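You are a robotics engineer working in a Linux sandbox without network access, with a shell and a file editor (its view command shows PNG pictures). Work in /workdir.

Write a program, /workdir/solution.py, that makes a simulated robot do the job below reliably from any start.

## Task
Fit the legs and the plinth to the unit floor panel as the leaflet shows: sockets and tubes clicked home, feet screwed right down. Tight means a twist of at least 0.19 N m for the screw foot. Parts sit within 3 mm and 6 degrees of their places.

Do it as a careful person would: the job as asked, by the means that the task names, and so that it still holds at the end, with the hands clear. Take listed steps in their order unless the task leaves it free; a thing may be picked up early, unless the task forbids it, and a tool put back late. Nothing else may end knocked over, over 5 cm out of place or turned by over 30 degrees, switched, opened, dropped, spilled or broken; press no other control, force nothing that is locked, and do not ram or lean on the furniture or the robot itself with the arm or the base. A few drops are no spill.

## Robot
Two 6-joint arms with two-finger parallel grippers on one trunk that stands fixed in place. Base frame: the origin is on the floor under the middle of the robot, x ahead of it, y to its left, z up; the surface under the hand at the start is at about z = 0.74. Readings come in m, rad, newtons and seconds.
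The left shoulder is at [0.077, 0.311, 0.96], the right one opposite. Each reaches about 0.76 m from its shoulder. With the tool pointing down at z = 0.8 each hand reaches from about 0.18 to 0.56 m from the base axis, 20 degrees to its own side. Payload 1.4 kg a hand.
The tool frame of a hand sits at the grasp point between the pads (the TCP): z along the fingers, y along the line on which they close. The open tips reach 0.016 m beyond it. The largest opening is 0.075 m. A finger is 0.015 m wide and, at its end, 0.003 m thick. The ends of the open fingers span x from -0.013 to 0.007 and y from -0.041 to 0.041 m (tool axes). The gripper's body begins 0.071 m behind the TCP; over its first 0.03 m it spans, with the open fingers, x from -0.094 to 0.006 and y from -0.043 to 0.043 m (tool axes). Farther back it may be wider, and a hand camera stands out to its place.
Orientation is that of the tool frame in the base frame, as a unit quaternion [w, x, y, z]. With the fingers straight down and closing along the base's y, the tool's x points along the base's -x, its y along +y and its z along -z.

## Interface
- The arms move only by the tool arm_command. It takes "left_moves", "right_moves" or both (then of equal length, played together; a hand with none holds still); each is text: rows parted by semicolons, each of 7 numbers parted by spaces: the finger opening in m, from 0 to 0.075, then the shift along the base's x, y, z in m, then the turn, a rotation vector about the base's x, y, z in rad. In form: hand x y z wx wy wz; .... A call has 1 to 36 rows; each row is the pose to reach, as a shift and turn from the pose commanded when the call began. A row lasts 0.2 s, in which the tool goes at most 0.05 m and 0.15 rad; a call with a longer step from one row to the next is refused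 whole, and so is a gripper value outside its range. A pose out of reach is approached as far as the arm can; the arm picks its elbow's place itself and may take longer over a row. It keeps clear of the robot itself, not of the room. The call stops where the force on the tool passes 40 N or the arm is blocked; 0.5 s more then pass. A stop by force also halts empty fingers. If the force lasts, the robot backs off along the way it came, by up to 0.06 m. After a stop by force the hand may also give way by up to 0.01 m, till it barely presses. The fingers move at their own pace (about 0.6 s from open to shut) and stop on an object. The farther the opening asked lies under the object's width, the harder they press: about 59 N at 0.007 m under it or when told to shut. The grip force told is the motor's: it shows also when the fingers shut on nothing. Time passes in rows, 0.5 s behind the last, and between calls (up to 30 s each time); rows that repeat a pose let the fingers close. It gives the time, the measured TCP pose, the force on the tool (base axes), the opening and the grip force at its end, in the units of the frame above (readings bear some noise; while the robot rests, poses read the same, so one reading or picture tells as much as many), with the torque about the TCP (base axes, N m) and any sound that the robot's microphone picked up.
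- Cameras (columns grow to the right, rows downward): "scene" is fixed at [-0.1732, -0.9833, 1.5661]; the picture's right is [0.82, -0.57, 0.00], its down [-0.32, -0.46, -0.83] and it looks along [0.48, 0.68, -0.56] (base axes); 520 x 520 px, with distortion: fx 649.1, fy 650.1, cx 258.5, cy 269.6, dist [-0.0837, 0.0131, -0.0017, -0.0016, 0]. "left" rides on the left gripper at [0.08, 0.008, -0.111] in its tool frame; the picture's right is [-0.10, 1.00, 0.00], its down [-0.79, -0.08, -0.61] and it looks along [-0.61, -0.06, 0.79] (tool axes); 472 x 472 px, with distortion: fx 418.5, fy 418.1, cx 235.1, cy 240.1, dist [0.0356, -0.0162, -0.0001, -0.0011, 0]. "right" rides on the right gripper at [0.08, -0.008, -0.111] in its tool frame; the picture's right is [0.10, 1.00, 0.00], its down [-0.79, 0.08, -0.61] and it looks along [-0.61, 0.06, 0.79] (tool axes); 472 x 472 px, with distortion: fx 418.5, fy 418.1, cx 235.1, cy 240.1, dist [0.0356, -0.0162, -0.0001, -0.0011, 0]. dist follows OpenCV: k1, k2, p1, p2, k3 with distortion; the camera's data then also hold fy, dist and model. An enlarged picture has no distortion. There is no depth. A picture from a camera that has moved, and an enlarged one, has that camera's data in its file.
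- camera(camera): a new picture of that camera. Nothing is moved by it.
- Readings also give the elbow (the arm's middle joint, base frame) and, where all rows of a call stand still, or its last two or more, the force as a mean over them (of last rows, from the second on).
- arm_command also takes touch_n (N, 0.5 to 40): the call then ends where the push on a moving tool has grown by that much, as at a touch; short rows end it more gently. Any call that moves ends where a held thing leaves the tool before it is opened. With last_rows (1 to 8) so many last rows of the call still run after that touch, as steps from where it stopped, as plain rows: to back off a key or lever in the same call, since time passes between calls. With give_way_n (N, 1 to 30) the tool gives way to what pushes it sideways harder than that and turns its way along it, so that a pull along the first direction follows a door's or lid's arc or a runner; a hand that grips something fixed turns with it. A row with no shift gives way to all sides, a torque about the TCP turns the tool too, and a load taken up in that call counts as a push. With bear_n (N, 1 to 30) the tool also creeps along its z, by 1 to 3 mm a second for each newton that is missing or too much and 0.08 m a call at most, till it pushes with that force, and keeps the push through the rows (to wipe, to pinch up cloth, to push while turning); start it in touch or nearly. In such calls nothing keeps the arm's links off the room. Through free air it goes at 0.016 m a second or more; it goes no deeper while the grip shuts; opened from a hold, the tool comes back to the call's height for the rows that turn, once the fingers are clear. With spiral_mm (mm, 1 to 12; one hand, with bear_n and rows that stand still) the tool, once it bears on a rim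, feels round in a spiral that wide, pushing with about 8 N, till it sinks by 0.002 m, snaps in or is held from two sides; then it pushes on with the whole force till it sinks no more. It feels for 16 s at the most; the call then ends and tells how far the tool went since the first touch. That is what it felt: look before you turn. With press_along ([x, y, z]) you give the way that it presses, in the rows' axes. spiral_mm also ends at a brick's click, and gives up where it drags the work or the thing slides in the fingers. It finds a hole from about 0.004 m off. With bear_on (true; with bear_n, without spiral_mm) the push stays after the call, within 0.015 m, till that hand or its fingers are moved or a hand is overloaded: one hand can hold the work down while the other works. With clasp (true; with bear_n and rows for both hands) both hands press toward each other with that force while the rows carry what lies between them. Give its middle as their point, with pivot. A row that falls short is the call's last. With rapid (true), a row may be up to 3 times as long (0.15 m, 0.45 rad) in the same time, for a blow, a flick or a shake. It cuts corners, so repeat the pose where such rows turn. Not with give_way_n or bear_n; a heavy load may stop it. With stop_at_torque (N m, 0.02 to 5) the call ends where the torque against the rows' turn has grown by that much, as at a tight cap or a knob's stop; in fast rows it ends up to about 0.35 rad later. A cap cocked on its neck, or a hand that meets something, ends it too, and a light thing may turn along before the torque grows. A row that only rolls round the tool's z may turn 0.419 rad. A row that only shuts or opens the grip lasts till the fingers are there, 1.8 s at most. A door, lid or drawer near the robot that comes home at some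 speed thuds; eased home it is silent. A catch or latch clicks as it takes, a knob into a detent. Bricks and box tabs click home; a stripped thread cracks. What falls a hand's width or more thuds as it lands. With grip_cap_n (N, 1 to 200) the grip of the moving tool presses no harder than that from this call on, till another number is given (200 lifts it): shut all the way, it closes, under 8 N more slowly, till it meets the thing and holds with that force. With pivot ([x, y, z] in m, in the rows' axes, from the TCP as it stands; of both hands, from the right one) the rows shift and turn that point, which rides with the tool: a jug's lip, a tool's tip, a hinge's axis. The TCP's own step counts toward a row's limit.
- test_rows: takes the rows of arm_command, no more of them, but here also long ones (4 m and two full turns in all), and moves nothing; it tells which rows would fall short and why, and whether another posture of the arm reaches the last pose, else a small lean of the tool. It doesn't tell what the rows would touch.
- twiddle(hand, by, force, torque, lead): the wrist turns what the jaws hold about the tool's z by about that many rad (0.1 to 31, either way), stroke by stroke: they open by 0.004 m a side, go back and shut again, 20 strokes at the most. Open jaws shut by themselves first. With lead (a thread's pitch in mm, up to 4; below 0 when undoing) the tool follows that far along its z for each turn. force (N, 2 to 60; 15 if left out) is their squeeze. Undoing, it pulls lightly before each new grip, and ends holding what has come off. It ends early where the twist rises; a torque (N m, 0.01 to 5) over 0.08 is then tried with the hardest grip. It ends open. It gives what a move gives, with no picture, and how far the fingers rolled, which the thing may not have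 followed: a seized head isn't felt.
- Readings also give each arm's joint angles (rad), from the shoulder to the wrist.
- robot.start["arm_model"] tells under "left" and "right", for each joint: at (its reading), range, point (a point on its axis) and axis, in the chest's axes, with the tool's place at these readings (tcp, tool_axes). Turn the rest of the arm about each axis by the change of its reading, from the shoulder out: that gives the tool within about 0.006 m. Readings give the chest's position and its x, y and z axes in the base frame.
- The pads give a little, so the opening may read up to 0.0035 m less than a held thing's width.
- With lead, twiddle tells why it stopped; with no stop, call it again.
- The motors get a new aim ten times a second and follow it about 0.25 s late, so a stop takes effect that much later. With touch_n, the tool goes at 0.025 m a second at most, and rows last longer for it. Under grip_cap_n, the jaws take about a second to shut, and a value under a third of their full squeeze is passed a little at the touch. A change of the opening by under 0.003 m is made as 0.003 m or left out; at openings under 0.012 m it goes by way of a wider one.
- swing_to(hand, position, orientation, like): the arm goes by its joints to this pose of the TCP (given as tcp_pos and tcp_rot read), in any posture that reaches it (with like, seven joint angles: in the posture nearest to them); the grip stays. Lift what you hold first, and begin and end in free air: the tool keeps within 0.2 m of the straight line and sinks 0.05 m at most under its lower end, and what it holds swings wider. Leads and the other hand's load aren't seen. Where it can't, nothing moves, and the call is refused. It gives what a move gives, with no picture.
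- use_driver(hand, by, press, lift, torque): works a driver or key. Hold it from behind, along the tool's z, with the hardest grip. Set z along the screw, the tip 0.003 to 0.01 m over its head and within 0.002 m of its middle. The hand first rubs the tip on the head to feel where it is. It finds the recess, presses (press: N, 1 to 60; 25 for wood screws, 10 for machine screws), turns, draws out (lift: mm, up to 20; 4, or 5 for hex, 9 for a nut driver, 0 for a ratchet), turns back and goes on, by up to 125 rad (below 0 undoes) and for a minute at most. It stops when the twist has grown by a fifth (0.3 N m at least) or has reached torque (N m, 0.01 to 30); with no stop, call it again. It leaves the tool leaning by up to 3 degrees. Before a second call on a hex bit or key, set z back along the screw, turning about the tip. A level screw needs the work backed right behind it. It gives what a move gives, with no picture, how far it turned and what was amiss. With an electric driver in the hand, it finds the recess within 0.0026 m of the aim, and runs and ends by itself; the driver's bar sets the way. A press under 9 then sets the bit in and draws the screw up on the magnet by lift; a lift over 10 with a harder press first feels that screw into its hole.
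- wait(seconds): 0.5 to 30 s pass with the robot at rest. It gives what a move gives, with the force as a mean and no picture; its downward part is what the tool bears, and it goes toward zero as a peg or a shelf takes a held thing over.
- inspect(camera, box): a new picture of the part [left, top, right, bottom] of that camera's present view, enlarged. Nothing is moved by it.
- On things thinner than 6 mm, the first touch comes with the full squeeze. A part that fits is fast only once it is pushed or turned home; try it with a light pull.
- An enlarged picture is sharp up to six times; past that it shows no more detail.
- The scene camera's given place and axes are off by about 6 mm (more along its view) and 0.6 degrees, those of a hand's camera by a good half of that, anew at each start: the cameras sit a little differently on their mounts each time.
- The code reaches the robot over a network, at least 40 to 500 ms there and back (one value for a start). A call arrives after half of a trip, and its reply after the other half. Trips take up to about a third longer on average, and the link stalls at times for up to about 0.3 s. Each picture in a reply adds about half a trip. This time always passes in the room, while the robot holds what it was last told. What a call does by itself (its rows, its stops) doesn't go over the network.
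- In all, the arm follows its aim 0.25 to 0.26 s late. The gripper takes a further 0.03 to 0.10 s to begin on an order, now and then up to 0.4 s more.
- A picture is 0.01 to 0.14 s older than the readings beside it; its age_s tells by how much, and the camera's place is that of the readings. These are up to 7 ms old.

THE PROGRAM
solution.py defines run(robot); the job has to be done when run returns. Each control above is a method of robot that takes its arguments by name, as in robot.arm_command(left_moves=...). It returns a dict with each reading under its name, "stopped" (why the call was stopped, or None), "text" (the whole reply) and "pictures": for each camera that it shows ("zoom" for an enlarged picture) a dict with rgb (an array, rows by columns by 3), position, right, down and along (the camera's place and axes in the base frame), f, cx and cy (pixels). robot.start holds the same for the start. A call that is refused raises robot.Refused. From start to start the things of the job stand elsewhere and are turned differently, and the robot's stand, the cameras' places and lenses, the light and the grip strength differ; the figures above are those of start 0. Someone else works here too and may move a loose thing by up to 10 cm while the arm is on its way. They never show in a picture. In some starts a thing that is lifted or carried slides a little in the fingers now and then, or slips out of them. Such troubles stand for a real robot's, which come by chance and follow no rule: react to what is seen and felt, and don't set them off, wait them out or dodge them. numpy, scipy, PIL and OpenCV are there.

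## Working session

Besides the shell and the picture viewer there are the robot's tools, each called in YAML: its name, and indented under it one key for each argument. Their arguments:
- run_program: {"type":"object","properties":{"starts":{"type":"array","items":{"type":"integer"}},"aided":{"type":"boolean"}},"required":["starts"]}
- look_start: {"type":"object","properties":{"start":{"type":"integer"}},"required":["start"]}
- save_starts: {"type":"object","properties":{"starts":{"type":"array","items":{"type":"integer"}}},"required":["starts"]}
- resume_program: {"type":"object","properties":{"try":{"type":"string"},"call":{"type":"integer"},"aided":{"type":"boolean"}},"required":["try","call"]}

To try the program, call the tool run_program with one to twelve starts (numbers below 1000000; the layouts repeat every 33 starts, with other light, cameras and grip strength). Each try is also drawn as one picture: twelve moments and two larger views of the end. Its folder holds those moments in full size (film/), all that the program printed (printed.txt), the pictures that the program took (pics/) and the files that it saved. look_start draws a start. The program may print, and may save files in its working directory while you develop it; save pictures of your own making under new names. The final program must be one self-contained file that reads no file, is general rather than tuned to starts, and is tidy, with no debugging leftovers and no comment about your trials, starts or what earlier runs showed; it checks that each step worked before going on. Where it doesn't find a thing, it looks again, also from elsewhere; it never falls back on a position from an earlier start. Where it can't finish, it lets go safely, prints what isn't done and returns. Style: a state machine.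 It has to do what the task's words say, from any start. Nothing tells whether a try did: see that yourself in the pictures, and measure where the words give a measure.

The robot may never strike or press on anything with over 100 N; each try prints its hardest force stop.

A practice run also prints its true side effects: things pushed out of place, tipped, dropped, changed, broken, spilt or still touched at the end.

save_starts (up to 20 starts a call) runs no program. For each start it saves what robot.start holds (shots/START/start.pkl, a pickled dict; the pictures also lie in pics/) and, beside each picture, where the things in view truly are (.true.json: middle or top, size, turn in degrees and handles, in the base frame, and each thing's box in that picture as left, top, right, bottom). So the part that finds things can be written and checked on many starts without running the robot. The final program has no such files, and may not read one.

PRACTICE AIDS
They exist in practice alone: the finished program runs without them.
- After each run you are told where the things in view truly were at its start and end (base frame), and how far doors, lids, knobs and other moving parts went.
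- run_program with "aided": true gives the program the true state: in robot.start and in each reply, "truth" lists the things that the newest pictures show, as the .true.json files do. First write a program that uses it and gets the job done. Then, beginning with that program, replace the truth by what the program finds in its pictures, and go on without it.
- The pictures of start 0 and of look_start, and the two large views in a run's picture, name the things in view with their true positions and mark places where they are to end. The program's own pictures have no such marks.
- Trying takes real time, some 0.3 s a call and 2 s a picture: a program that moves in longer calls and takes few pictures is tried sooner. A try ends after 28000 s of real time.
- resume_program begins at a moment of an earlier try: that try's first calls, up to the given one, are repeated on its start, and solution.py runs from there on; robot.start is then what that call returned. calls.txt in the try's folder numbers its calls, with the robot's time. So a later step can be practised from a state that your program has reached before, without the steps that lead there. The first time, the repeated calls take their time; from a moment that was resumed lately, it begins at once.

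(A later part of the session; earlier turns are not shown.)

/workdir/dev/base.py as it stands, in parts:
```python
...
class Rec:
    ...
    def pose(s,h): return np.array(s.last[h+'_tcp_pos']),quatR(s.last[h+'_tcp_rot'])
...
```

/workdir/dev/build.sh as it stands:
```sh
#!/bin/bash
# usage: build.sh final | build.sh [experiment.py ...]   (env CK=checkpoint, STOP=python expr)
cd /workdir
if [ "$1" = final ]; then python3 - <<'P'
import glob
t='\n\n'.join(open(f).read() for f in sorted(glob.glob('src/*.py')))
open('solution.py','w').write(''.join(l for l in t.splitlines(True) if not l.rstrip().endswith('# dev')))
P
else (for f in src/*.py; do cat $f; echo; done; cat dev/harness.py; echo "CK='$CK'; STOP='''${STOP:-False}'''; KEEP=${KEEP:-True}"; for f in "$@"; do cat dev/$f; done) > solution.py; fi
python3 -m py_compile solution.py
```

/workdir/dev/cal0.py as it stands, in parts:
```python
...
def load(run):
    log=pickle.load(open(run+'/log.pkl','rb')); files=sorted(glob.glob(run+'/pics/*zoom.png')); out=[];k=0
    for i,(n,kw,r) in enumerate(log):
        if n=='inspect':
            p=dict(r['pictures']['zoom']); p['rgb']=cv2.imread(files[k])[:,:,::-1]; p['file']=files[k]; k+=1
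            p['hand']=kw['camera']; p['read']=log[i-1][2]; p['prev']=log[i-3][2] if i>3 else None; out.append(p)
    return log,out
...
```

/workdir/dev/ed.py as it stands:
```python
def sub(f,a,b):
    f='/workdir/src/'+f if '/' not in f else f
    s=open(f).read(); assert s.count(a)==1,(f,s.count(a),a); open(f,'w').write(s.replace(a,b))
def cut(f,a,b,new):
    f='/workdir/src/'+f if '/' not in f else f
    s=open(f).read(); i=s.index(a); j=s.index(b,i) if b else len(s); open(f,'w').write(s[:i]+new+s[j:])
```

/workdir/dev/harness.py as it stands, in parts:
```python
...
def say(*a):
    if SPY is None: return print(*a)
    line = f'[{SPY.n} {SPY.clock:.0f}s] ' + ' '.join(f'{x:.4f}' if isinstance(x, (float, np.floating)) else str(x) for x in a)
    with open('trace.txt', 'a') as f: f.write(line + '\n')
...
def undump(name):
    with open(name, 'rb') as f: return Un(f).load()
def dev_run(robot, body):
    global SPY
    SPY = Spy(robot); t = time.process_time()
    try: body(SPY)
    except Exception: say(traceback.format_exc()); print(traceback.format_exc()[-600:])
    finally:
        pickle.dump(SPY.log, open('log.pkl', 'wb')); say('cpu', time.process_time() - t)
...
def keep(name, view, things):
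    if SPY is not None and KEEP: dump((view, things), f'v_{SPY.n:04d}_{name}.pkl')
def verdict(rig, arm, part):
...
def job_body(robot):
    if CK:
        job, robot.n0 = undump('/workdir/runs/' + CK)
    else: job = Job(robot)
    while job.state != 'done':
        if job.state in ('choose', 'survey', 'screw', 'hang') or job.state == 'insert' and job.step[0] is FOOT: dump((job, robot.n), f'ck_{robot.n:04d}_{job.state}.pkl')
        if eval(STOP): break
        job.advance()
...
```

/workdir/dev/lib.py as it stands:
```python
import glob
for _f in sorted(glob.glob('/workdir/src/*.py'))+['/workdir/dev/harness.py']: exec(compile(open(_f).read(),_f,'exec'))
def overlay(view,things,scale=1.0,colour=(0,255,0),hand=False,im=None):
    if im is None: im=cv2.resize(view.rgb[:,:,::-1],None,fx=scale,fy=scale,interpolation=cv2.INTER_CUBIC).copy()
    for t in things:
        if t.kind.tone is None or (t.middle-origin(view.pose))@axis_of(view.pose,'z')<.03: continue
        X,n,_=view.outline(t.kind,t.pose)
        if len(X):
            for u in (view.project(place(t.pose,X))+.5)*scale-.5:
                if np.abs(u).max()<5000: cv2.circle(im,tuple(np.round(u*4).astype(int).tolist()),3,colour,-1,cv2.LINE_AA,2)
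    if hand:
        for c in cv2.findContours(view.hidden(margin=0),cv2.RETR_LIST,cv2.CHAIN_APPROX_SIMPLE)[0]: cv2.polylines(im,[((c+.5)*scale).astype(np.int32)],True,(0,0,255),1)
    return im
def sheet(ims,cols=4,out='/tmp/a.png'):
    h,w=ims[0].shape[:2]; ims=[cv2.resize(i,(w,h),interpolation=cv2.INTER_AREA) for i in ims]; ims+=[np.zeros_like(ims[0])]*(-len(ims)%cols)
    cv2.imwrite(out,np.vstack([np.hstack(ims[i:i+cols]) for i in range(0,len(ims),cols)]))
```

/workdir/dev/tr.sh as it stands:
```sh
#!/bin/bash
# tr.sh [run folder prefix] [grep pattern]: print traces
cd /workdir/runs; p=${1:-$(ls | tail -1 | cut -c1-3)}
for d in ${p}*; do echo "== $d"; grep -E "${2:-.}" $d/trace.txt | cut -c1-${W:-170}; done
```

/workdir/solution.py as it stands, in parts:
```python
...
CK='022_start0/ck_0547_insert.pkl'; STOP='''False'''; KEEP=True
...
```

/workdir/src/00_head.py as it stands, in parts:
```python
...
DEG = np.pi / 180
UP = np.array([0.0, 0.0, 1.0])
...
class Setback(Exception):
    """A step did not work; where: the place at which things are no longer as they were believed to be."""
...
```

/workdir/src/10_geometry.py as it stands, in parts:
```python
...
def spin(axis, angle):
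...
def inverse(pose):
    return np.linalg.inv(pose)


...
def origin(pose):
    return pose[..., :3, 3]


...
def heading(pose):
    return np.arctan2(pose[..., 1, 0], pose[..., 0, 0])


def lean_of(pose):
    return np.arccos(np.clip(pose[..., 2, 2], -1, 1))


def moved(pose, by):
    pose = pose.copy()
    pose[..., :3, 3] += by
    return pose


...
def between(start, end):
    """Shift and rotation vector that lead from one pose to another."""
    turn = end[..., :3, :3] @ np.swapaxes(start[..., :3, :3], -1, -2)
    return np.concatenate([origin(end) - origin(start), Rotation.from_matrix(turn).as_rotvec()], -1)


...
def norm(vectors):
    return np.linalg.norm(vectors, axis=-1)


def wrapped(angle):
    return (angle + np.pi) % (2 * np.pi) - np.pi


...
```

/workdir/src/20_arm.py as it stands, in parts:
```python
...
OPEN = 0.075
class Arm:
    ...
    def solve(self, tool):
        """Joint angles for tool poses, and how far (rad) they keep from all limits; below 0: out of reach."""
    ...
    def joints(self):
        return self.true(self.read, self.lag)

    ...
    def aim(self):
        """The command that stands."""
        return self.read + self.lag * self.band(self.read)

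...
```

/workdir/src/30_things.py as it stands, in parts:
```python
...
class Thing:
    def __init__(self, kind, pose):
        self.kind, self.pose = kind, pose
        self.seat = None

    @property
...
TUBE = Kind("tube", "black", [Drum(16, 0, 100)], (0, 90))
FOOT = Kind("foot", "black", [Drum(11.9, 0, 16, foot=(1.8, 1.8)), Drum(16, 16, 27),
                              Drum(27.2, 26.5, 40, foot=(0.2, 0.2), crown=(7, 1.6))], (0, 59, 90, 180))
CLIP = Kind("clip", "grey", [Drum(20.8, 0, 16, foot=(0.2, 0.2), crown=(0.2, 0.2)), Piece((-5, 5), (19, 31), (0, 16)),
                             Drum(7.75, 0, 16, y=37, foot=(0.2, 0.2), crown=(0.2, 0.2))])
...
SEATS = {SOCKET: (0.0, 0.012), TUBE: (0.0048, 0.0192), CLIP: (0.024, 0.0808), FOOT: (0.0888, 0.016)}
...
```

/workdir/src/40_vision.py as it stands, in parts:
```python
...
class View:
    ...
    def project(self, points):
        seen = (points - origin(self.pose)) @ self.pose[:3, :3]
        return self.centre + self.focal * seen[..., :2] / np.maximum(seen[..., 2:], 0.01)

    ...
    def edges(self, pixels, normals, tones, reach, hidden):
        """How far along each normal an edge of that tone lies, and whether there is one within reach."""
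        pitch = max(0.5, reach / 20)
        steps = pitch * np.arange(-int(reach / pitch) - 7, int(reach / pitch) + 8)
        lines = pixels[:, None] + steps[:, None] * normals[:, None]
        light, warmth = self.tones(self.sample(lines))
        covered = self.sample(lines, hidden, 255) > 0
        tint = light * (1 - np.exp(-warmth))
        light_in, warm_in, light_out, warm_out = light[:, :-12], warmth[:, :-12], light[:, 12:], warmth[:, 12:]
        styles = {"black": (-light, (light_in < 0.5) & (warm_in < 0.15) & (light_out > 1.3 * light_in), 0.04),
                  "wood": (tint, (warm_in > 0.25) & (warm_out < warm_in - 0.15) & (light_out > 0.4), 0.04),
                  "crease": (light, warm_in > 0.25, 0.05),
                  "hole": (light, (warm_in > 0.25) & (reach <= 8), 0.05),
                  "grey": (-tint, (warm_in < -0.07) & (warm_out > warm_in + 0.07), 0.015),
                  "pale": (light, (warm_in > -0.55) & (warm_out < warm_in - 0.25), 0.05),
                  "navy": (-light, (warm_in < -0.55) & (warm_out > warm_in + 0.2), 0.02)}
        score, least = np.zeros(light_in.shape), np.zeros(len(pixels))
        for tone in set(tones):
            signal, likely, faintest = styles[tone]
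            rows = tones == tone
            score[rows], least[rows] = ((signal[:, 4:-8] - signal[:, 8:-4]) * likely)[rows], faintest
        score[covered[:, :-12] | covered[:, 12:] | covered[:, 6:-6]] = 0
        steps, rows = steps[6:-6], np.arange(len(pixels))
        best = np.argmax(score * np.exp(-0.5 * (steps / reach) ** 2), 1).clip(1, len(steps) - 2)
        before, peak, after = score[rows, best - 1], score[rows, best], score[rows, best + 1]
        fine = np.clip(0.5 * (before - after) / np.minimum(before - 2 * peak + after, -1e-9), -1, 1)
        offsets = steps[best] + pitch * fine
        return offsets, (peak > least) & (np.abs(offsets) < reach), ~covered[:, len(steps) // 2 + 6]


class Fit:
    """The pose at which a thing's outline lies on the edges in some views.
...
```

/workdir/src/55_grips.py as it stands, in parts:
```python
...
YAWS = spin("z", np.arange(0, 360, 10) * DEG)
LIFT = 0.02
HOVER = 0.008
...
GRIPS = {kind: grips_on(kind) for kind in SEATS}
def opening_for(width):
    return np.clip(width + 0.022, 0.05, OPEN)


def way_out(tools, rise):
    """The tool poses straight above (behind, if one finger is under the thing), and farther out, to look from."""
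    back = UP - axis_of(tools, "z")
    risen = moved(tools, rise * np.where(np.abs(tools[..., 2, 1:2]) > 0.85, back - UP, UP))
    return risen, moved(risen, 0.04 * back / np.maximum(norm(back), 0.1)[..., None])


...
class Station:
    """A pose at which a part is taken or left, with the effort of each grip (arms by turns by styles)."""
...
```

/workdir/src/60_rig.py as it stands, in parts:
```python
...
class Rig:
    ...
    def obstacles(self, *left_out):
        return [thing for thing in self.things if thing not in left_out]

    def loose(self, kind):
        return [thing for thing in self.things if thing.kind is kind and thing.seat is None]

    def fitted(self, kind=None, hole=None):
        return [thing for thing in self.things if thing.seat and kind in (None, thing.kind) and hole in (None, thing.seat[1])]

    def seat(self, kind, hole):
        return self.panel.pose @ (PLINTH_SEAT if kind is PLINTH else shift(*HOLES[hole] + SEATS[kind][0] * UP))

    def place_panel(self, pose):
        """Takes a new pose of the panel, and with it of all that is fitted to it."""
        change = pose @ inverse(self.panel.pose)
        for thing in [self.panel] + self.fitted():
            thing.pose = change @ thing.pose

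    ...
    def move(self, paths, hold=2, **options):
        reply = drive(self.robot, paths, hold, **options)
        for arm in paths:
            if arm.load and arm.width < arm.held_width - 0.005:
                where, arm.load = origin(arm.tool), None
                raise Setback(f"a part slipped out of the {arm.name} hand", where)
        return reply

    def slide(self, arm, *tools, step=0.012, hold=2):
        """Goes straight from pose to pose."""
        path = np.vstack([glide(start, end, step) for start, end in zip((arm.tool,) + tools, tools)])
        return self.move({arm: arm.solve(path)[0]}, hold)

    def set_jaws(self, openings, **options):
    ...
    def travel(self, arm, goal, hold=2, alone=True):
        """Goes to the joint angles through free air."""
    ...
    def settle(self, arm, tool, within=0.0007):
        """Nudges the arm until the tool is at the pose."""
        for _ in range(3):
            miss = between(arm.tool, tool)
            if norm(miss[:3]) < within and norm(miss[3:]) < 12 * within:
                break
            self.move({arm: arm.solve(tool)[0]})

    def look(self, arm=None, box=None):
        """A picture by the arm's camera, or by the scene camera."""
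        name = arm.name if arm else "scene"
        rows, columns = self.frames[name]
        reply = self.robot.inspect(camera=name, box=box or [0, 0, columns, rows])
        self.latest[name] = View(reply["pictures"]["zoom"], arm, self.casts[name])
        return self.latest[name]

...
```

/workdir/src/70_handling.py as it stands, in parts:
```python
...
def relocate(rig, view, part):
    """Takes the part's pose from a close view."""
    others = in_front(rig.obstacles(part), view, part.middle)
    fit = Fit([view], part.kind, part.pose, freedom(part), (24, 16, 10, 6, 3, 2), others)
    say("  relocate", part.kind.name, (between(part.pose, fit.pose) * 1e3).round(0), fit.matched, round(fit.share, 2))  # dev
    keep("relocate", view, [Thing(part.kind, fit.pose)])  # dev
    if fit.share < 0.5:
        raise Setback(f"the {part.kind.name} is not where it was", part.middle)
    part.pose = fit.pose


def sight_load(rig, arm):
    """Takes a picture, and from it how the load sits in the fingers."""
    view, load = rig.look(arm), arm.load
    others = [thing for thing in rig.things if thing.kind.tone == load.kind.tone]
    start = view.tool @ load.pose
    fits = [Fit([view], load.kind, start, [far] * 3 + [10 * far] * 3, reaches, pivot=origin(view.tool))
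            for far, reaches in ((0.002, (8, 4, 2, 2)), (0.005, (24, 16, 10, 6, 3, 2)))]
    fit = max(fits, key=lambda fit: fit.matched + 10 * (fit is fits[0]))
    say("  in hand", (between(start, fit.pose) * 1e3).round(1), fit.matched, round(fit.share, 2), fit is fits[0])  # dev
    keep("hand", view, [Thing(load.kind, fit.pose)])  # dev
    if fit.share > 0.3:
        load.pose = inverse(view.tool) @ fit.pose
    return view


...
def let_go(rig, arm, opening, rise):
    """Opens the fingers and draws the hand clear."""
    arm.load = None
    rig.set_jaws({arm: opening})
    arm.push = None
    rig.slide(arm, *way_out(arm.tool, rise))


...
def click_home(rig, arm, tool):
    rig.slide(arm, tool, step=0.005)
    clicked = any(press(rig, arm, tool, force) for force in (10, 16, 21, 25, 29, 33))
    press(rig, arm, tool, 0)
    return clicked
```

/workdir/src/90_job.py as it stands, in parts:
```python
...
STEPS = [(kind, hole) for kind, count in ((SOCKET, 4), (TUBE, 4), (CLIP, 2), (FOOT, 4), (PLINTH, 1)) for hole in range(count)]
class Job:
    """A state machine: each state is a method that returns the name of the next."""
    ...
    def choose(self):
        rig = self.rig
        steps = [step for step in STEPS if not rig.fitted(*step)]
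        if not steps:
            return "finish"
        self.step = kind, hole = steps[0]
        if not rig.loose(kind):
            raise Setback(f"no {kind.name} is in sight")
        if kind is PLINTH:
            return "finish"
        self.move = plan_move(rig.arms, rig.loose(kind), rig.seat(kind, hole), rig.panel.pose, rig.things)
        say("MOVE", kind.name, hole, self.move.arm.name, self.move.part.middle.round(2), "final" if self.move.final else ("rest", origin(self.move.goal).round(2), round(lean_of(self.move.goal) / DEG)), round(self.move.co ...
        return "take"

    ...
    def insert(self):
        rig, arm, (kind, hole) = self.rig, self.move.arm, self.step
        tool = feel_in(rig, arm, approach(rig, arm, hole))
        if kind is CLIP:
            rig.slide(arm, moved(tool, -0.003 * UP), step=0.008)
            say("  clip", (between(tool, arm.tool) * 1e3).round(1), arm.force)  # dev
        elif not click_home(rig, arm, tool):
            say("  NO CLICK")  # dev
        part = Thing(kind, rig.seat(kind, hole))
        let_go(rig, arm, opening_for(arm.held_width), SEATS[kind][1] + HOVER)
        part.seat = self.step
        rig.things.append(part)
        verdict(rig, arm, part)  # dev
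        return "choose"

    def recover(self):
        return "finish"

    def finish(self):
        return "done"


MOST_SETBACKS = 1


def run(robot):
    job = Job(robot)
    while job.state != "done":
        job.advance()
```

resume_program:
  try: "022_start0"
  call: 547
  aided: true

```text
start 0: the program ran to its end; ended at 1141 s after 98 calls; force stops 0; side effects: none; picture: runs/025_start0/film.png
truly, at the start (base frame, m): unit floor panel middle [0.501, -0.015, 0.749], turned -88.0 degrees; plinth clip middle [0.542, 0.445, 0.748], turned -51.0 degrees; plinth clip middle [0.399, -0.47, 0.748], turned 49.0 degrees; short navy plinth middle [0.702, -0.009, 0.805], turned -85.0 degrees; leg socket middle [0.483, 0.308, 0.768], turned -93.0 degrees; leg tube middle [0.37, 0.21, 0.756], turned 180.0 degrees; screw foot middle [0.657, 0.243, 0.76], turned 87.0 degrees; leg socket middle [0.472, -0.235, 0.768], turned -90.0 degrees; leg tube middle [0.346, -0.135, 0.756], turned -103.0 degrees; screw foot middle [0.539, -0.442, 0.76], turned -22.0 degrees; leg socket middle [0.479, 0.22, 0.768], turned -93.0 degrees; leg tube middle [0.369, 0.306, 0.756], turned -60.0 degrees; screw foot middle [0.35, 0.388, 0.76], turned -84.0 degrees; leg socket middle [0.472, -0.323, 0.768], turned -90.0 degrees; leg tube middle [0.352, -0.299, 0.756], turned -131.0 degrees; screw foot middle [0.651, -0.26, 0.76], turned -146.0 degrees
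truly, at the end (base frame, m): unit floor panel middle [0.496, -0.012, 0.749], turned -92.0 degrees; plinth clip middle [0.559, 0.091, 0.79], turned -92.0 degrees; short navy plinth middle [0.702, -0.009, 0.805], turned -85.0 degrees; leg socket middle [0.546, 0.091, 0.764], turned -116.0 degrees; leg tube middle [0.417, -0.115, 0.813], turned 138.0 degrees; screw foot middle [0.657, 0.243, 0.76], turned 87.0 degrees; leg socket middle [0.539, -0.119, 0.764], turned -84.0 degrees; leg tube middle [0.546, 0.091, 0.813], turned -114.0 degrees; screw foot middle [0.539, -0.442, 0.76], turned -22.0 degrees; leg socket middle [0.424, 0.095, 0.764], turned -115.0 degrees; leg tube middle [0.424, 0.095, 0.813], turned -142.0 degrees; screw foot middle [0.546, 0.091, 0.867], turned -136.0 degrees; leg socket middle [0.417, -0.115, 0.764], turned -72.0 degrees; leg tube middle [0.539, -0.119, 0.813], turned -163.0 degrees; screw foot middle [0.651, -0.26, 0.76], turned -146.0 degrees; leg parts holder middle [0.525, 0.262, 0.751], turned -93.0 degrees
```

```bash
cd /workdir; W=230 dev/tr.sh | tail -n +6
```

```text
[552 952s]   peck [0. 0.] [ 1.6 -1.8] sunk 1.2000 [0.6 0.7 2.3]
[555 956s]   peck [-0.5  0.5] [-0.7 -3.1] sunk 7.5000 [-0.3 -1.3  2.6]
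[557 958s] [([0.544, 0.091, 0.876], -132.0), ([0.501, -0.015, 0.749], -88.0)]
[559 961s] cw -27.5000 [-1.2 -0.9  8.4] F [-11.    3.    0.4] M [-0.07 -0.19  0.07] lag [ 0.9  2.  -0.5  2.3 -0.2  1.6] [([0.544, 0.091, 0.876], -160.0), ([0.501, -0.015, 0.749], -88.0)]
[562 968s]   back [ 2.   1.7 14.4] [ 2.   1.5 14.3] 0.0529
[564 972s] cw -27.2000 [ 0.3 -1.4 13.6] F [-10.4   2.8   2.2] M [-0.04 -0.12  0.12] lag [ 1.5  1.9  0.7  1.4 -1.   1.9] [([0.544, 0.091, 0.876], 135.0), ([0.501, -0.015, 0.749], -88.0)]
[567 979s]   back [-1.  -1.1  6.8] [-1.2  0.2  7.5] 0.0532
[569 982s] cw -27.5000 [-1.7  0.3  5.9] F [-11.    3.5   0.5] M [-0.06 -0.1   0.11] lag [ 1.3  1.7 -0.4  2.1 -1.   1.6] [([0.544, 0.091, 0.875], 69.0), ([0.501, -0.015, 0.749], -88.0)]
[572 989s]   back [-0.   1.4  6.9] [-0.5  1.5  6.8] 0.0535
[574 993s] cw -27.3000 [-0.1 -0.1  7.1] F [-10.4   2.7   1. ] M [-0.01 -0.06  0.13] lag [ 1.5  2.1 -1.2  3.1 -1.3  1.7] [([0.544, 0.091, 0.874], 4.0), ([0.501, -0.015, 0.749], -88.0)]
[577 1000s]   back [-0.9  0.4  4.8] [-0.6  0.6  5.1] 0.0538
[579 1004s] cw -28.0000 [-1.6  0.6  3.7] F [-10.7   2.2  -0.2] M [ 0.03 -0.13  0.12] lag [ 1.5  1.5  0.   1.7 -1.1  1. ] [([0.544, 0.091, 0.874], -63.0), ([0.501, -0.015, 0.749], -88.0)]
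[584 1014s] cw -27.0000 [-0.5 -1.3  6.2] F [-8.7  2.2  0.7] M [-0.12  0.07  0.16] lag [ 1.5  2.1 -1.1  3.  -1.   2.2] [([0.544, 0.091, 0.873], -128.0), ([0.501, -0.015, 0.749], -88.0)]
[589 1024s] cw -27.3000 [-0.4 -0.5  4.3] F [-10.5   1.3   1.1] M [-0.1  -0.04  0.16] lag [ 1.5  2.1 -1.4  3.2 -1.1  1.8] [([0.544, 0.091, 0.873], 166.0), ([0.501, -0.015, 0.749], -88.0)]
[594 1035s] cw -27.9000 [-0.5 -0.5  3.7] F [-10.5   2.8   1.5] M [-0.08 -0.26  0.11] lag [ 1.9  1.6  0.   2.  -1.4  1.1] [([0.545, 0.091, 0.872], 100.0), ([0.501, -0.015, 0.749], -88.0)]
[599 1045s] cw -27.3000 [-0.5  0.6  4.9] F [-10.9   3.    1.3] M [ 0.04 -0.08  0.1 ] lag [ 1.3  1.9 -0.7  2.5 -1.3  1.7] [([0.545, 0.091, 0.872], 35.0), ([0.501, -0.015, 0.749], -88.0)]
[604 1056s] cw -27.6000 [-1.2  0.2  3.7] F [-9.6  4.1  1.3] M [ 0.04 -0.08  0.11] lag [ 1.3  1.5  0.2  1.6 -1.   1.5] [([0.545, 0.091, 0.871], -31.0), ([0.501, -0.015, 0.749], -88.0)]
[609 1066s] cw -27.5000 [ 2.7 -4.   5.4] F [-7.4  1.6  1.6] M [-0.08 -0.03  0.11] lag [ 1.5  2.  -0.9  3.7 -0.4  1.8] [([0.545, 0.091, 0.871], -96.0), ([0.501, -0.016, 0.749], -88.0)]
[614 1076s] cw -27.3000 [-1.5  0.8  4.3] F [-10.1   2.5   1.2] M [ 0.05 -0.14  0.14] lag [ 0.9  1.8 -0.3  1.9 -0.8  1.7] [([0.545, 0.091, 0.87], -162.0), ([0.501, -0.016, 0.749], -88.0)]
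[619 1087s] cw -27.6000 [-0.4 -2.5  5.7] F [-9.8  2.2  1.5] M [-0.03 -0.13  0.11] lag [ 1.3  1.8 -0.   2.1 -0.2  1.7] [([0.545, 0.09, 0.869], 132.0), ([0.501, -0.016, 0.749], -88.0)]
[624 1098s] cw -27.7000 [-0.5 -0.1  2.1] F [-9.   2.3  1.1] M [ 0.07 -0.09  0.12] lag [ 1.5  1.6 -0.   2.  -1.1  1.3] [([0.545, 0.091, 0.869], 66.0), ([0.501, -0.016, 0.749], -88.0)]
[629 1109s] cw -27.5000 [-0.2 -1.6  4.3] F [-7.   1.6  2.6] M [-0.07 -0.01  0.14] lag [ 1.3  1.9 -0.3  2.4 -0.6  1.7] [([0.545, 0.09, 0.868], 1.0), ([0.501, -0.016, 0.749], -88.0)]
[634 1119s] cw -27.6000 [-0.5 -0.7  1.2] F [-10.1   3.5   1.2] M [-0.04 -0.05  0.16] lag [ 1.5  1.8 -0.4  2.4 -1.   1.5] [([0.545, 0.09, 0.868], -65.0), ([0.501, -0.016, 0.749], -88.0)]
[639 1130s] cw -25.7000 [-0.3 -0.8  1.8] F [-9.6  2.8  0.6] M [ 0.01 -0.13  0.45] lag [ 1.5  1.8 -0.2  2.4 -1.6  3.4] [([0.545, 0.091, 0.867], -129.0), ([0.501, -0.016, 0.749], -88.0)]
[643 1139s]   ! arm_command stopped in row 4 (left hand): the torque grew by the amount asked; the commanded pose is now the measured one | stopped in row 4 (left hand): the torque grew by the amount asked; the commanded pose is n
[644 1139s] cw 30.6000 [1.3 0.8 2. ] F [-5.9  2.8 -1.4] M [ 0.17 -0.13 -0.28] lag [0. 0. 0. 0. 0. 0.] [([0.546, 0.092, 0.867], -136.0), ([0.496, -0.012, 0.749], -92.0)]
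[645 1141s] cpu 1.0218
```

```bash
cd /workdir
cat > src/75_screwing.py <<'E'
# ---------------------------------------------------------------- screwing a foot down

THREAD_LENGTH = 0.009
THREAD_PITCH = 0.003
TIGHT = 0.19
WRIST_FRICTION = 0.17


def plan_strokes(rig, foot):
    """The arm, the grip and the number of steps of YAWS by which it can turn the foot clockwise from there."""
    grips, widths, _ = GRIPS[FOOT]
    styles = np.flatnonzero((widths > 0.05) & (lean_of(grips[0] @ spin("x", np.pi)) < 46 * DEG))
    able = Station(rig.arms, foot, rig.obstacles(foot)).taking[..., styles] < 2.0
    runs = np.cumprod([np.roll(able, k, 1) for k in range(20)], 0).sum(0) - 1
    merit = np.log(np.maximum(runs, 0.01)) - 2 * lean_of(grips[0, styles] @ spin("x", np.pi)) ** 2
    hand, turn, style = np.unravel_index(np.argmax(merit), merit.shape)
    if runs[hand, turn, style] < 1:
        raise Setback("the foot cannot be reached for turning")
    return rig.arms[hand], grips[turn, styles[style]], runs[hand, turn, style] * 10 * DEG


def swivel(rig, arm, foot, grip, start, end, pace, **options):
    """Takes the hand round the foot's axis. Returns the angle reached, and whether the twist stopped it."""
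    angles = np.linspace(start, end, int(abs(end - start) / pace) + 2)[1:]
    reply = rig.move({arm: arm.solve(foot.pose @ spin("z", angles) @ grip)[0]}, **options)
    if "crack" in reply["text"]:
        print("a thread cracked")
    reached = end + wrapped(heading(inverse(foot.pose) @ arm.tool @ inverse(grip)) - end)
    return reached, bool(reply["stopped"])


def screw_down(rig, foot):
    """Turns the foot stroke by stroke until it resists with more than the twist asked for."""
    arm, grip, stroke = plan_strokes(rig, foot)
    say("  strokes", arm.name, round(stroke / DEG), "tilt", round(lean_of(grip @ spin("x", np.pi)) / DEG))  # dev
    arm.opening = OPEN
    rig.travel(arm, arm.solve(way_out(foot.pose @ grip, LIFT)[1])[0])
    view, tube = rig.look(arm), rig.fitted(TUBE, foot.seat[1])[0]
    fit = Fit([view], FOOT, foot.pose, [0.006, 0.006, 0.001, 0.003, 0.003, 0], (24, 16, 10, 6, 3, 2))
    say("  foot", (between(foot.pose, fit.pose) * 1e3).round(1), fit.matched, round(fit.share, 2))  # dev
    keep("foot", view, [Thing(FOOT, fit.pose)])  # dev
    if fit.share < 0.4:
        rig.things.remove(foot)
        raise Setback("the foot is not in its tube", tube.middle)
    rig.place_panel(moved(rig.panel.pose, (origin(fit.pose) - origin(foot.pose)) * (1, 1, 0)))
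    rig.slide(arm, way_out(foot.pose @ grip, LIFT)[0], foot.pose @ grip)
    while not foot.home:
        rig.settle(arm, foot.pose @ grip, 0.0025)
        arm.push = np.zeros(6)
        rig.set_jaws({arm: 0.0})
        if abs(arm.width - 0.0535) > 0.004 or foot.turned > 3 * np.pi * THREAD_LENGTH / THREAD_PITCH:
            let_go(rig, arm, OPEN, LIFT)
            raise Setback("the foot does not screw down")
        arm.push = np.r_[-3 * UP, np.cross(origin(foot.pose) - origin(arm.tool), -3 * UP)]
        angle, stopped = swivel(rig, arm, foot, grip, 0.0, 6 * DEG - stroke, 5 * DEG, stop_at_torque=0.2)
        say("  stroke", round(-angle / DEG), "of", round(foot.turned / DEG), stopped, arm.torque, ((origin(arm.tool @ inverse(grip)) - origin(foot.pose)) * 1e3).round(1))  # dev
        if stopped or arm.torque[2] > WRIST_FRICTION + 0.1:
            angle, _ = swivel(rig, arm, foot, grip, angle, angle - 6 * DEG, 2 * DEG)
            foot.home = arm.torque[2] > WRIST_FRICTION + TIGHT + 0.03
            say("  check", arm.torque, arm.lag.round(1), foot.home)  # dev
        foot.turned -= angle
        left = max(THREAD_LENGTH - THREAD_PITCH * foot.turned / (2 * np.pi), 0) * (not foot.home)
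        foot.pose[2, 3] = rig.seat(*foot.seat)[2, 3] + left
        rig.set_jaws({arm: OPEN})
        arm.push = None
        if not foot.home:
            swivel(rig, arm, foot, grip, angle, 0.0, 7 * DEG)
    rig.slide(arm, *way_out(arm.tool, LIFT))
E
cat > /tmp/e.py <<'E'
exec(open('/workdir/dev/ed.py').read())
sub('30_things.py','''        self.seat = None
''','''        self.seat, self.home, self.turned = None, False, 0.0
''')
sub('90_job.py','''        steps = [step for step in STEPS if not rig.fitted(*step)]''','''        steps = [step for step in STEPS if not any(part.home for part in rig.fitted(*step))]''')
sub('90_job.py','''        if not rig.loose(kind):''','''        if rig.fitted(kind, hole):
            return "screw"
        if not rig.loose(kind):''')
cut('90_job.py','        if kind is CLIP:\n            rig.slide','    def recover','''        part = Thing(kind, rig.seat(kind, hole))
        if kind is FOOT:
            part.pose = moved(part.pose, THREAD_LENGTH * UP)
            rig.slide(arm, moved(tool, (THREAD_LENGTH - 0.003) * UP), step=0.004)
        elif kind is CLIP:
            rig.slide(arm, moved(tool, -0.003 * UP), step=0.008)
            say("  clip", (between(tool, arm.tool) * 1e3).round(1), arm.force)  # dev
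            part.home = True
        else:
            part.home = click_home(rig, arm, tool)
        let_go(rig, arm, opening_for(arm.held_width), LIFT if kind is FOOT else SEATS[kind][1] + HOVER)
        part.seat = self.step
        rig.things.append(part)
        verdict(rig, arm, part)  # dev
        return "choose"

    def screw(self):
        screw_down(self.rig, self.rig.fitted(*self.step)[0])
        verdict(self.rig, max(self.rig.arms, key=lambda arm: arm.joints[1]), self.rig.fitted(*self.step)[0])  # dev
        return "choose"

''')
E
python3 /tmp/e.py
cat > dev/x22.py <<'E'
def body(robot):
    job, robot.n0 = undump('/workdir/runs/' + CK); rig = job.rig
    for t in rig.things:
        t.home, t.turned = bool(t.seat), 0.0
        if t.seat: t.pose = rig.seat(*t.seat)
    job_loop(job, robot)
def run(robot): dev_run(robot, body)
E
python3 - <<'E'
s=open('/workdir/dev/harness.py').read()
s=s.replace("    else: job = Job(robot)\n","    else: job = Job(robot)\n    job_loop(job, robot)\ndef job_loop(job, robot):\n")
open('/workdir/dev/harness.py','w').write(s)
E
CK=022_start0/ck_0547_insert.pkl dev/build.sh x22.py
```

```text
(no output)
```

resume_program:
  try: "022_start0"
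  call: 547
  aided: true

```text
start 0: the program ran to its end; ended at 966 s after 14 calls; force stops 0; side effects: none; picture: runs/026_start0/film.png
truly, at the start (base frame, m): unit floor panel middle [0.501, -0.015, 0.749], turned -88.0 degrees; plinth clip middle [0.542, 0.445, 0.748], turned -51.0 degrees; plinth clip middle [0.399, -0.47, 0.748], turned 49.0 degrees; short navy plinth middle [0.702, -0.009, 0.805], turned -85.0 degrees; leg socket middle [0.483, 0.308, 0.768], turned -93.0 degrees; leg tube middle [0.37, 0.21, 0.756], turned 180.0 degrees; screw foot middle [0.657, 0.243, 0.76], turned 87.0 degrees; leg socket middle [0.472, -0.235, 0.768], turned -90.0 degrees; leg tube middle [0.346, -0.135, 0.756], turned -103.0 degrees; screw foot middle [0.539, -0.442, 0.76], turned -22.0 degrees; leg socket middle [0.479, 0.22, 0.768], turned -93.0 degrees; leg tube middle [0.369, 0.306, 0.756], turned -60.0 degrees; screw foot middle [0.35, 0.388, 0.76], turned -84.0 degrees; leg socket middle [0.472, -0.323, 0.768], turned -90.0 degrees; leg tube middle [0.352, -0.299, 0.756], turned -131.0 degrees; screw foot middle [0.651, -0.26, 0.76], turned -146.0 degrees
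truly, at the end (base frame, m): unit floor panel middle [0.501, -0.015, 0.749], turned -88.0 degrees; plinth clip middle [0.557, 0.092, 0.79], turned -89.0 degrees; short navy plinth middle [0.702, -0.009, 0.805], turned -85.0 degrees; leg socket middle [0.545, 0.091, 0.764], turned -112.0 degrees; leg tube middle [0.43, -0.123, 0.813], turned 142.0 degrees; screw foot middle [0.657, 0.243, 0.76], turned 87.0 degrees; leg socket middle [0.552, -0.119, 0.764], turned -80.0 degrees; leg tube middle [0.545, 0.091, 0.813], turned -111.0 degrees; screw foot middle [0.539, -0.442, 0.76], turned -22.0 degrees; leg socket middle [0.423, 0.087, 0.764], turned -111.0 degrees; leg tube middle [0.423, 0.087, 0.813], turned -138.0 degrees; screw foot middle [0.545, 0.091, 0.876], turned -132.0 degrees; leg socket middle [0.43, -0.123, 0.764], turned -69.0 degrees; leg tube middle [0.552, -0.119, 0.813], turned -159.0 degrees; screw foot middle [0.651, -0.26, 0.76], turned -146.0 degrees; leg parts holder middle [0.525, 0.262, 0.751], turned -93.0 degrees
screw: the foot is not in its tube
```

```bash
cd /workdir; W=130 dev/tr.sh "" 'stroke|check|TRUE|MOVE|SETB|foot|rror|cpu|line' | awk '!/stroke / || /True/ || NR%3==0'
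```

```text
== 026_start0
[559 962s]   TRUE screw foot [ 0.6 -0.3  0.2] yaw -44 tilt 0 panel [0.501, -0.015] -88.0000
[559 962s]   strokes left 110 tilt 35
[561 965s]   foot [ 0.5  4.2  1.4  0.4 -0.1 -0. ] 36 0.3500
[561 965s] SETBACK screw the foot is not in its tube
[561 965s] cpu 0.3950
```

```bash
cd /workdir; cat > dev/see.py <<'E'
# see.py cols size files... : crops of kept views around the first thing
exec(open('/workdir/dev/lib.py').read())
cols=int(sys.argv[1]); size=float(sys.argv[2]); ims=[]
for f in sys.argv[3:]:
    v,things=undump(f); im=overlay(v,things,2,hand=True)
    if size:
        p=things[0].middle; c=v.project(p[None])[0]; h=size/2*v.focal/norm(p-origin(v.pose)); im=cv2.warpAffine(im,np.float32([[100/h,0,200-200*c[0]/h],[0,100/h,200-200*c[1]/h]]),(400,400))
    else: im=cv2.resize(im,(472,472),interpolation=cv2.INTER_AREA)
    cv2.putText(im,f.split('runs/')[-1][:-4],(2,14),0,.45,(0,0,255)); ims.append(im)
sheet(ims,cols)
E
python3 dev/see.py 4 0 runs/026_start0/v_*_{hand,base,foot}.pkl runs/022_start0/v_0481_hand.pkl
```

```text
(no output)
```

View /tmp/a.png

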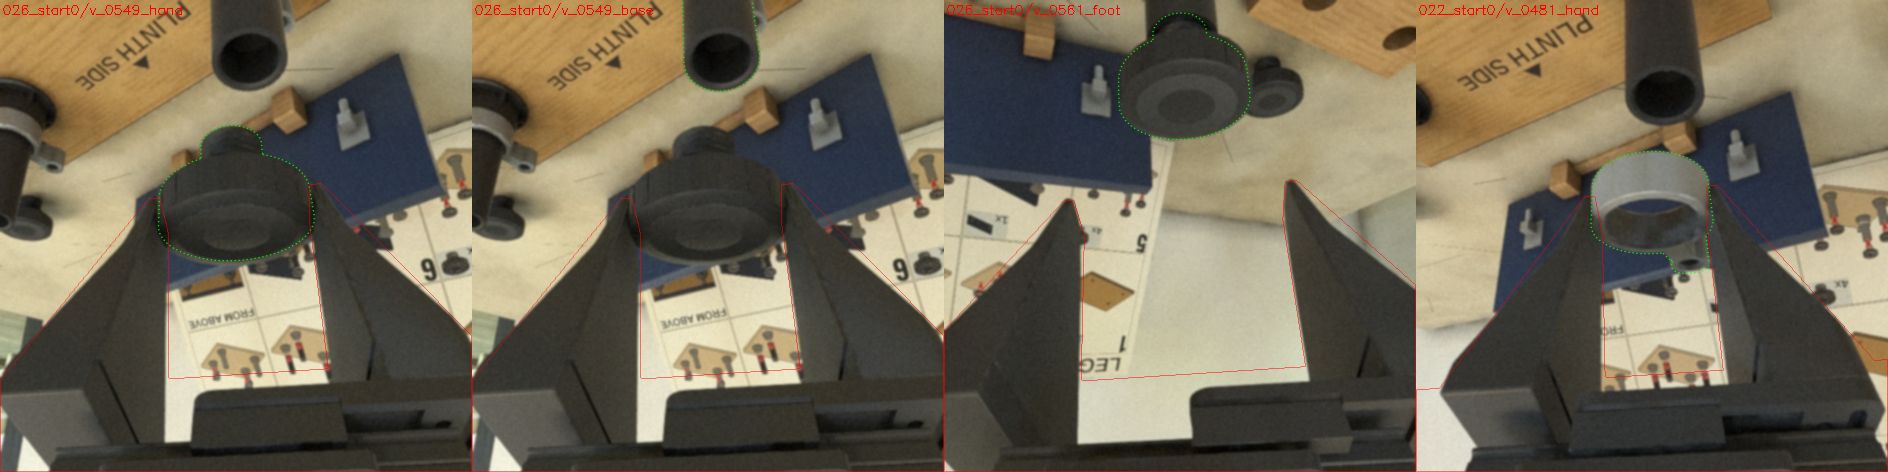

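```bash
cd /workdir; cat > /tmp/e.py <<'E'
exec(open('/workdir/dev/ed.py').read())
cut('40_vision.py','        styles = {"black"','        score[covered','''        dark_in, navy_out = (light_in < 0.5) & (warm_in < 0.15), (warm_out < warm_in - 0.25) & (warm_out < -0.55)
        styles = [(["black"], -light / 0.04, dark_in & (light_out > 1.3 * light_in)),
                  (["black"], tint / 0.06, dark_in & (warm_in > -0.5) & navy_out),
                  (["wood"], tint / 0.04, (warm_in > 0.25) & (warm_out < warm_in - 0.15) & (light_out > 0.4)),
                  (["crease", "hole"] if reach <= 8 else ["crease"], light / 0.05, warm_in > 0.25),
                  (["grey"], -tint / 0.015, (warm_in < -0.07) & (warm_in > -0.55) & (warm_out > warm_in + 0.07)),
                  (["grey", "pale"], light / 0.05, (warm_in > -0.55) & (warm_in < 0) & navy_out),
                  (["navy"], -light / 0.02, (warm_in < -0.55) & (warm_out > warm_in + 0.2))]
        score = np.zeros(light_in.shape)
        for names, signal, likely in styles:
            score = np.maximum(score, (signal[:, 4:-8] - signal[:, 8:-4]) * likely * np.isin(tones, names)[:, None])
''')
sub('40_vision.py','(peak > least)','(peak > 1)')
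sub('70_handling.py','''reaches, pivot=origin(view.tool))''','''reaches, others, origin(view.tool))''')
sub('70_handling.py','''if thing.kind.tone == load.kind.tone]''','''if thing.kind.tone == load.kind.tone]''')
sub('75_screwing.py','''(24, 16, 10, 6, 3, 2))''','''(24, 16, 10, 6, 3, 2),
              [thing for thing in rig.obstacles(foot, tube) if thing.kind.tone == "black"])''')
E
python3 /tmp/e.py; cat > /tmp/t.py <<'E'
exec(open('/workdir/dev/lib.py').read())
for f in ('026_start0/v_0549_hand','026_start0/v_0561_foot','022_start0/v_0481_hand','022_start0/v_0526_hand','022_start0/v_0524_hand','022_start0/v_0472_relocate'):
    v,T=undump('runs/'+f+'.pkl'); t=T[0]; F=Fit([v],t.kind,t.pose,[.003]*3+[.03]*3,(8,4,2,2)); print(f,(between(t.pose,F.pose)*1e3).round(1),F.matched,round(F.share,2))
E
python3 /tmp/t.py; CK=022_start0/ck_0547_insert.pkl dev/build.sh x22.py
```

```text
026_start0/v_0549_hand [ 0.3 -0.1 -0.2  1.9 -0.7 -1.4] 70 0.8
026_start0/v_0561_foot [ -1.5  -0.2   0.8   8.5 -28.3   1.7] 59 0.56
022_start0/v_0481_hand [ 0.1  0.1 -0.3  9.3  6.2 -5.5] 50 0.77
022_start0/v_0526_hand [ 0.  -0.1  0.2 -5.7 -8.7 -0.3] 90 0.84
022_start0/v_0524_hand [ -0.6  -0.8  -0.3 -60.2  43.7   4.5] 78 0.74
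022_start0/v_0472_relocate [ 0.1  0.2 -0.3 12.4  7.9  0.4] 87 0.95
```

resume_program:
  try: "022_start0"
  call: 547
  aided: true

```text
start 0: the program ran to its end; ended at 1442 s after 206 calls; force stops 0; side effects: leg foot3 is still touched; picture: runs/027_start0/film.png
truly, at the start (base frame, m): unit floor panel middle [0.501, -0.015, 0.749], turned -88.0 degrees; plinth clip middle [0.542, 0.445, 0.748], turned -51.0 degrees; plinth clip middle [0.399, -0.47, 0.748], turned 49.0 degrees; short navy plinth middle [0.702, -0.009, 0.805], turned -85.0 degrees; leg socket middle [0.483, 0.308, 0.768], turned -93.0 degrees; leg tube middle [0.37, 0.21, 0.756], turned 180.0 degrees; screw foot middle [0.657, 0.243, 0.76], turned 87.0 degrees; leg socket middle [0.472, -0.235, 0.768], turned -90.0 degrees; leg tube middle [0.346, -0.135, 0.756], turned -103.0 degrees; screw foot middle [0.539, -0.442, 0.76], turned -22.0 degrees; leg socket middle [0.479, 0.22, 0.768], turned -93.0 degrees; leg tube middle [0.369, 0.306, 0.756], turned -60.0 degrees; screw foot middle [0.35, 0.388, 0.76], turned -84.0 degrees; leg socket middle [0.472, -0.323, 0.768], turned -90.0 degrees; leg tube middle [0.352, -0.299, 0.756], turned -131.0 degrees; screw foot middle [0.651, -0.26, 0.76], turned -146.0 degrees
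truly, at the end (base frame, m): unit floor panel middle [0.494, -0.007, 0.749], turned -94.0 degrees; plinth clip middle [0.56, 0.093, 0.79], turned -95.0 degrees; plinth clip middle [0.545, -0.116, 0.79], turned -93.0 degrees; short navy plinth middle [0.702, -0.009, 0.805], turned -85.0 degrees; leg socket middle [0.548, 0.094, 0.764], turned -118.0 degrees; leg tube middle [0.411, -0.106, 0.813], turned 136.0 degrees; screw foot middle [0.657, 0.243, 0.76], turned 87.0 degrees; leg socket middle [0.533, -0.115, 0.764], turned -86.0 degrees; leg tube middle [0.548, 0.094, 0.813], turned -117.0 degrees; screw foot middle [0.533, -0.115, 0.867], turned 14.0 degrees; leg socket middle [0.427, 0.103, 0.764], turned -117.0 degrees; leg tube middle [0.427, 0.103, 0.813], turned -144.0 degrees; screw foot middle [0.548, 0.094, 0.867], turned -139.0 degrees; leg socket middle [0.411, -0.106, 0.764], turned -75.0 degrees; leg tube middle [0.533, -0.115, 0.813], turned -165.0 degrees; screw foot middle [0.411, 0.099, 0.91], turned -97.0 degrees
insert: the panel is not where it was
```

```bash
cd /workdir; W=130 dev/tr.sh "" 'stroke|check|TRUE|MOVE|SETB|foot|rror|cpu|line' | awk '!/stroke / || /True/ || NR%3==0'
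```

```text
== 027_start0
[563 969s]   TRUE screw foot [-0.4 -0.3  0.2] yaw -45 tilt 0 panel [0.501, -0.015] -88.0000
[563 969s]   strokes left 110 tilt 35
[565 973s]   foot [ 0.9  5.2  1.2  0.9  0.3 -0. ] 54 0.5900
[574 1001s]   stroke 101 of 104 True [ 0.19 -0.38 -0.15] [-0.9 -2.9 -2.8]
[575 1003s]   check [-0.04 -0.13  0.13] [ 2.4  2.4 -2.6  5.5 -1.1  4.2] False
[587 1039s]   stroke 104 of 313 False [ 0.05 -0.24  0.12] [-0.4 -3.3 -1.9]
[595 1068s]   stroke 79 of 522 True [ 0.03 -0.59 -0.16] [-0.6 -3.4 -1.6]
[596 1070s]   check [ 0.23 -0.06  0.14] [ 2.5  2.1 -1.3  4.7 -2.7  3.9] False
[602 1084s]   stroke 72 of 604 True [ 0.08 -0.29 -0.16] [-1.2 -1.5 -3.8]
[603 1085s]   check [ 0.09 -0.05  0.17] [ 2.4  2.  -1.3  4.6 -2.8  3.4] False
[608 1098s]   stroke 64 of 680 True [ 0.13 -0.22 -0.15] [-0.3 -1.  -2.7]
[609 1100s]   check [ 0.09 -0.38  0.11] [ 2.4  1.8 -1.   4.4 -2.8  2.4] False
[615 1114s]   stroke 76 of 748 True [ 0.1  -0.21 -0.1 ] [-2.5 -0.6 -4.5]
[616 1115s]   check [ 0.07 -0.2   0.12] [ 2.2  1.8 -1.1  4.  -2.1  2.6] False
[622 1130s]   stroke 74 of 829 True [ 0.05 -0.48 -0.15] [-1.1 -2.  -1.5]
[623 1132s]   check [ 0.02 -0.06  0.17] [ 2.3  2.  -1.   4.1 -2.4  3.2] False
[629 1145s]   stroke 68 of 906 True [ 0.04 -0.46 -0.17] [-1.  -2.  -1.3]
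[630 1147s]   check [ 0.07 -0.06  0.13] [ 2.3  2.  -0.9  4.  -2.9  3.3] False
[636 1161s]   stroke 66 of 978 True [ 0.13 -0.16 -0.14] [-1.  -0.9 -2.9]
[637 1162s]   check [-0.01 -0.11  0.15] [ 2.3  1.7 -0.5  3.5 -2.4  2.2] False
[644 1175s]   stroke 34 of 1049 True [ 0.13 -0.11 -0.17] [0.6 1.4 1.5]
[645 1177s]   check [0.35 0.16 0.89] [ 2.1 -0.3  2.   0.6 -6.6  5.8] True
[648 1181s]   TRUE screw foot [-0.7 -1.7  0.2] yaw -44 tilt 0 panel [0.494, -0.009] -92.0000
[648 1181s] MOVE foot 1 right [ 0.53 -0.45  0.76] final 1.2000
[651 1188s]   relocate foot [-1.  2.  2. -5.  1.  0.] 111 0.9700
[676 1227s]   TRUE screw foot [-0.6 -0.3  0.2] yaw 108 tilt 0 panel [0.494, -0.009] -92.0000
[676 1227s]   strokes right 120 tilt 30
[678 1231s]   foot [-5.7 -2.2  2.6  1.5 -0.5 -0. ] 78 0.8300
[684 1244s]   stroke 77 of 0 True [ 0.37 -0.44 -0.17] [-2.9  1.3  1.4]
[685 1246s]   check [-0.03  0.03  0.16] [ 0.6  2.5 -1.6  3.7 -2.9  5.3] False
[691 1258s]   stroke 45 of 79 True [ 0.17 -0.04 -0.12] [-2.6  0.5 -0.4]
[692 1260s]   check [-0.01 -0.2   0.13] [ 1.3 -0.4  2.1 -0.1 -3.7  4.3] False
[707 1311s]   stroke 113 of 353 False [-0.06 -0.03  0.12] [-0.2  3.5 -0.2]
[719 1360s]   stroke 114 of 693 False [ 0.12 -0.21  0.12] [-1.1  5.2  0.3]
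[731 1402s]   stroke 31 of 1033 True [ 0.09 -0.19 -0.11] [-1.9 -0.3  1. ]
[732 1404s]   check [ 0.13 -0.22  0.36] [ 1.3 -0.4  2.7 -0.8 -3.1  3.7] False
[737 1414s]   stroke 15 of 1067 True [ 0.35 -0.19 -0.18] [-7.8 -0.2 -1.8]
[738 1416s]   check [ 0.1  -0.26  0.86] [ 1.6 -1.1  4.1 -3.8 -4.5  7.7] True
[741 1420s]   TRUE screw foot [ 0.  -1.6  0.2] yaw 108 tilt 0 panel [0.494, -0.007] -94.0000
[741 1420s] MOVE foot 2 right [ 0.65 -0.27  0.76] final 1.7000
[743 1424s]   relocate foot [-1.  1.  0. -4. -7.  0.] 107 1.0000
[753 1442s] SETBACK insert the panel is not where it was
[753 1442s] cpu 3.5811
```

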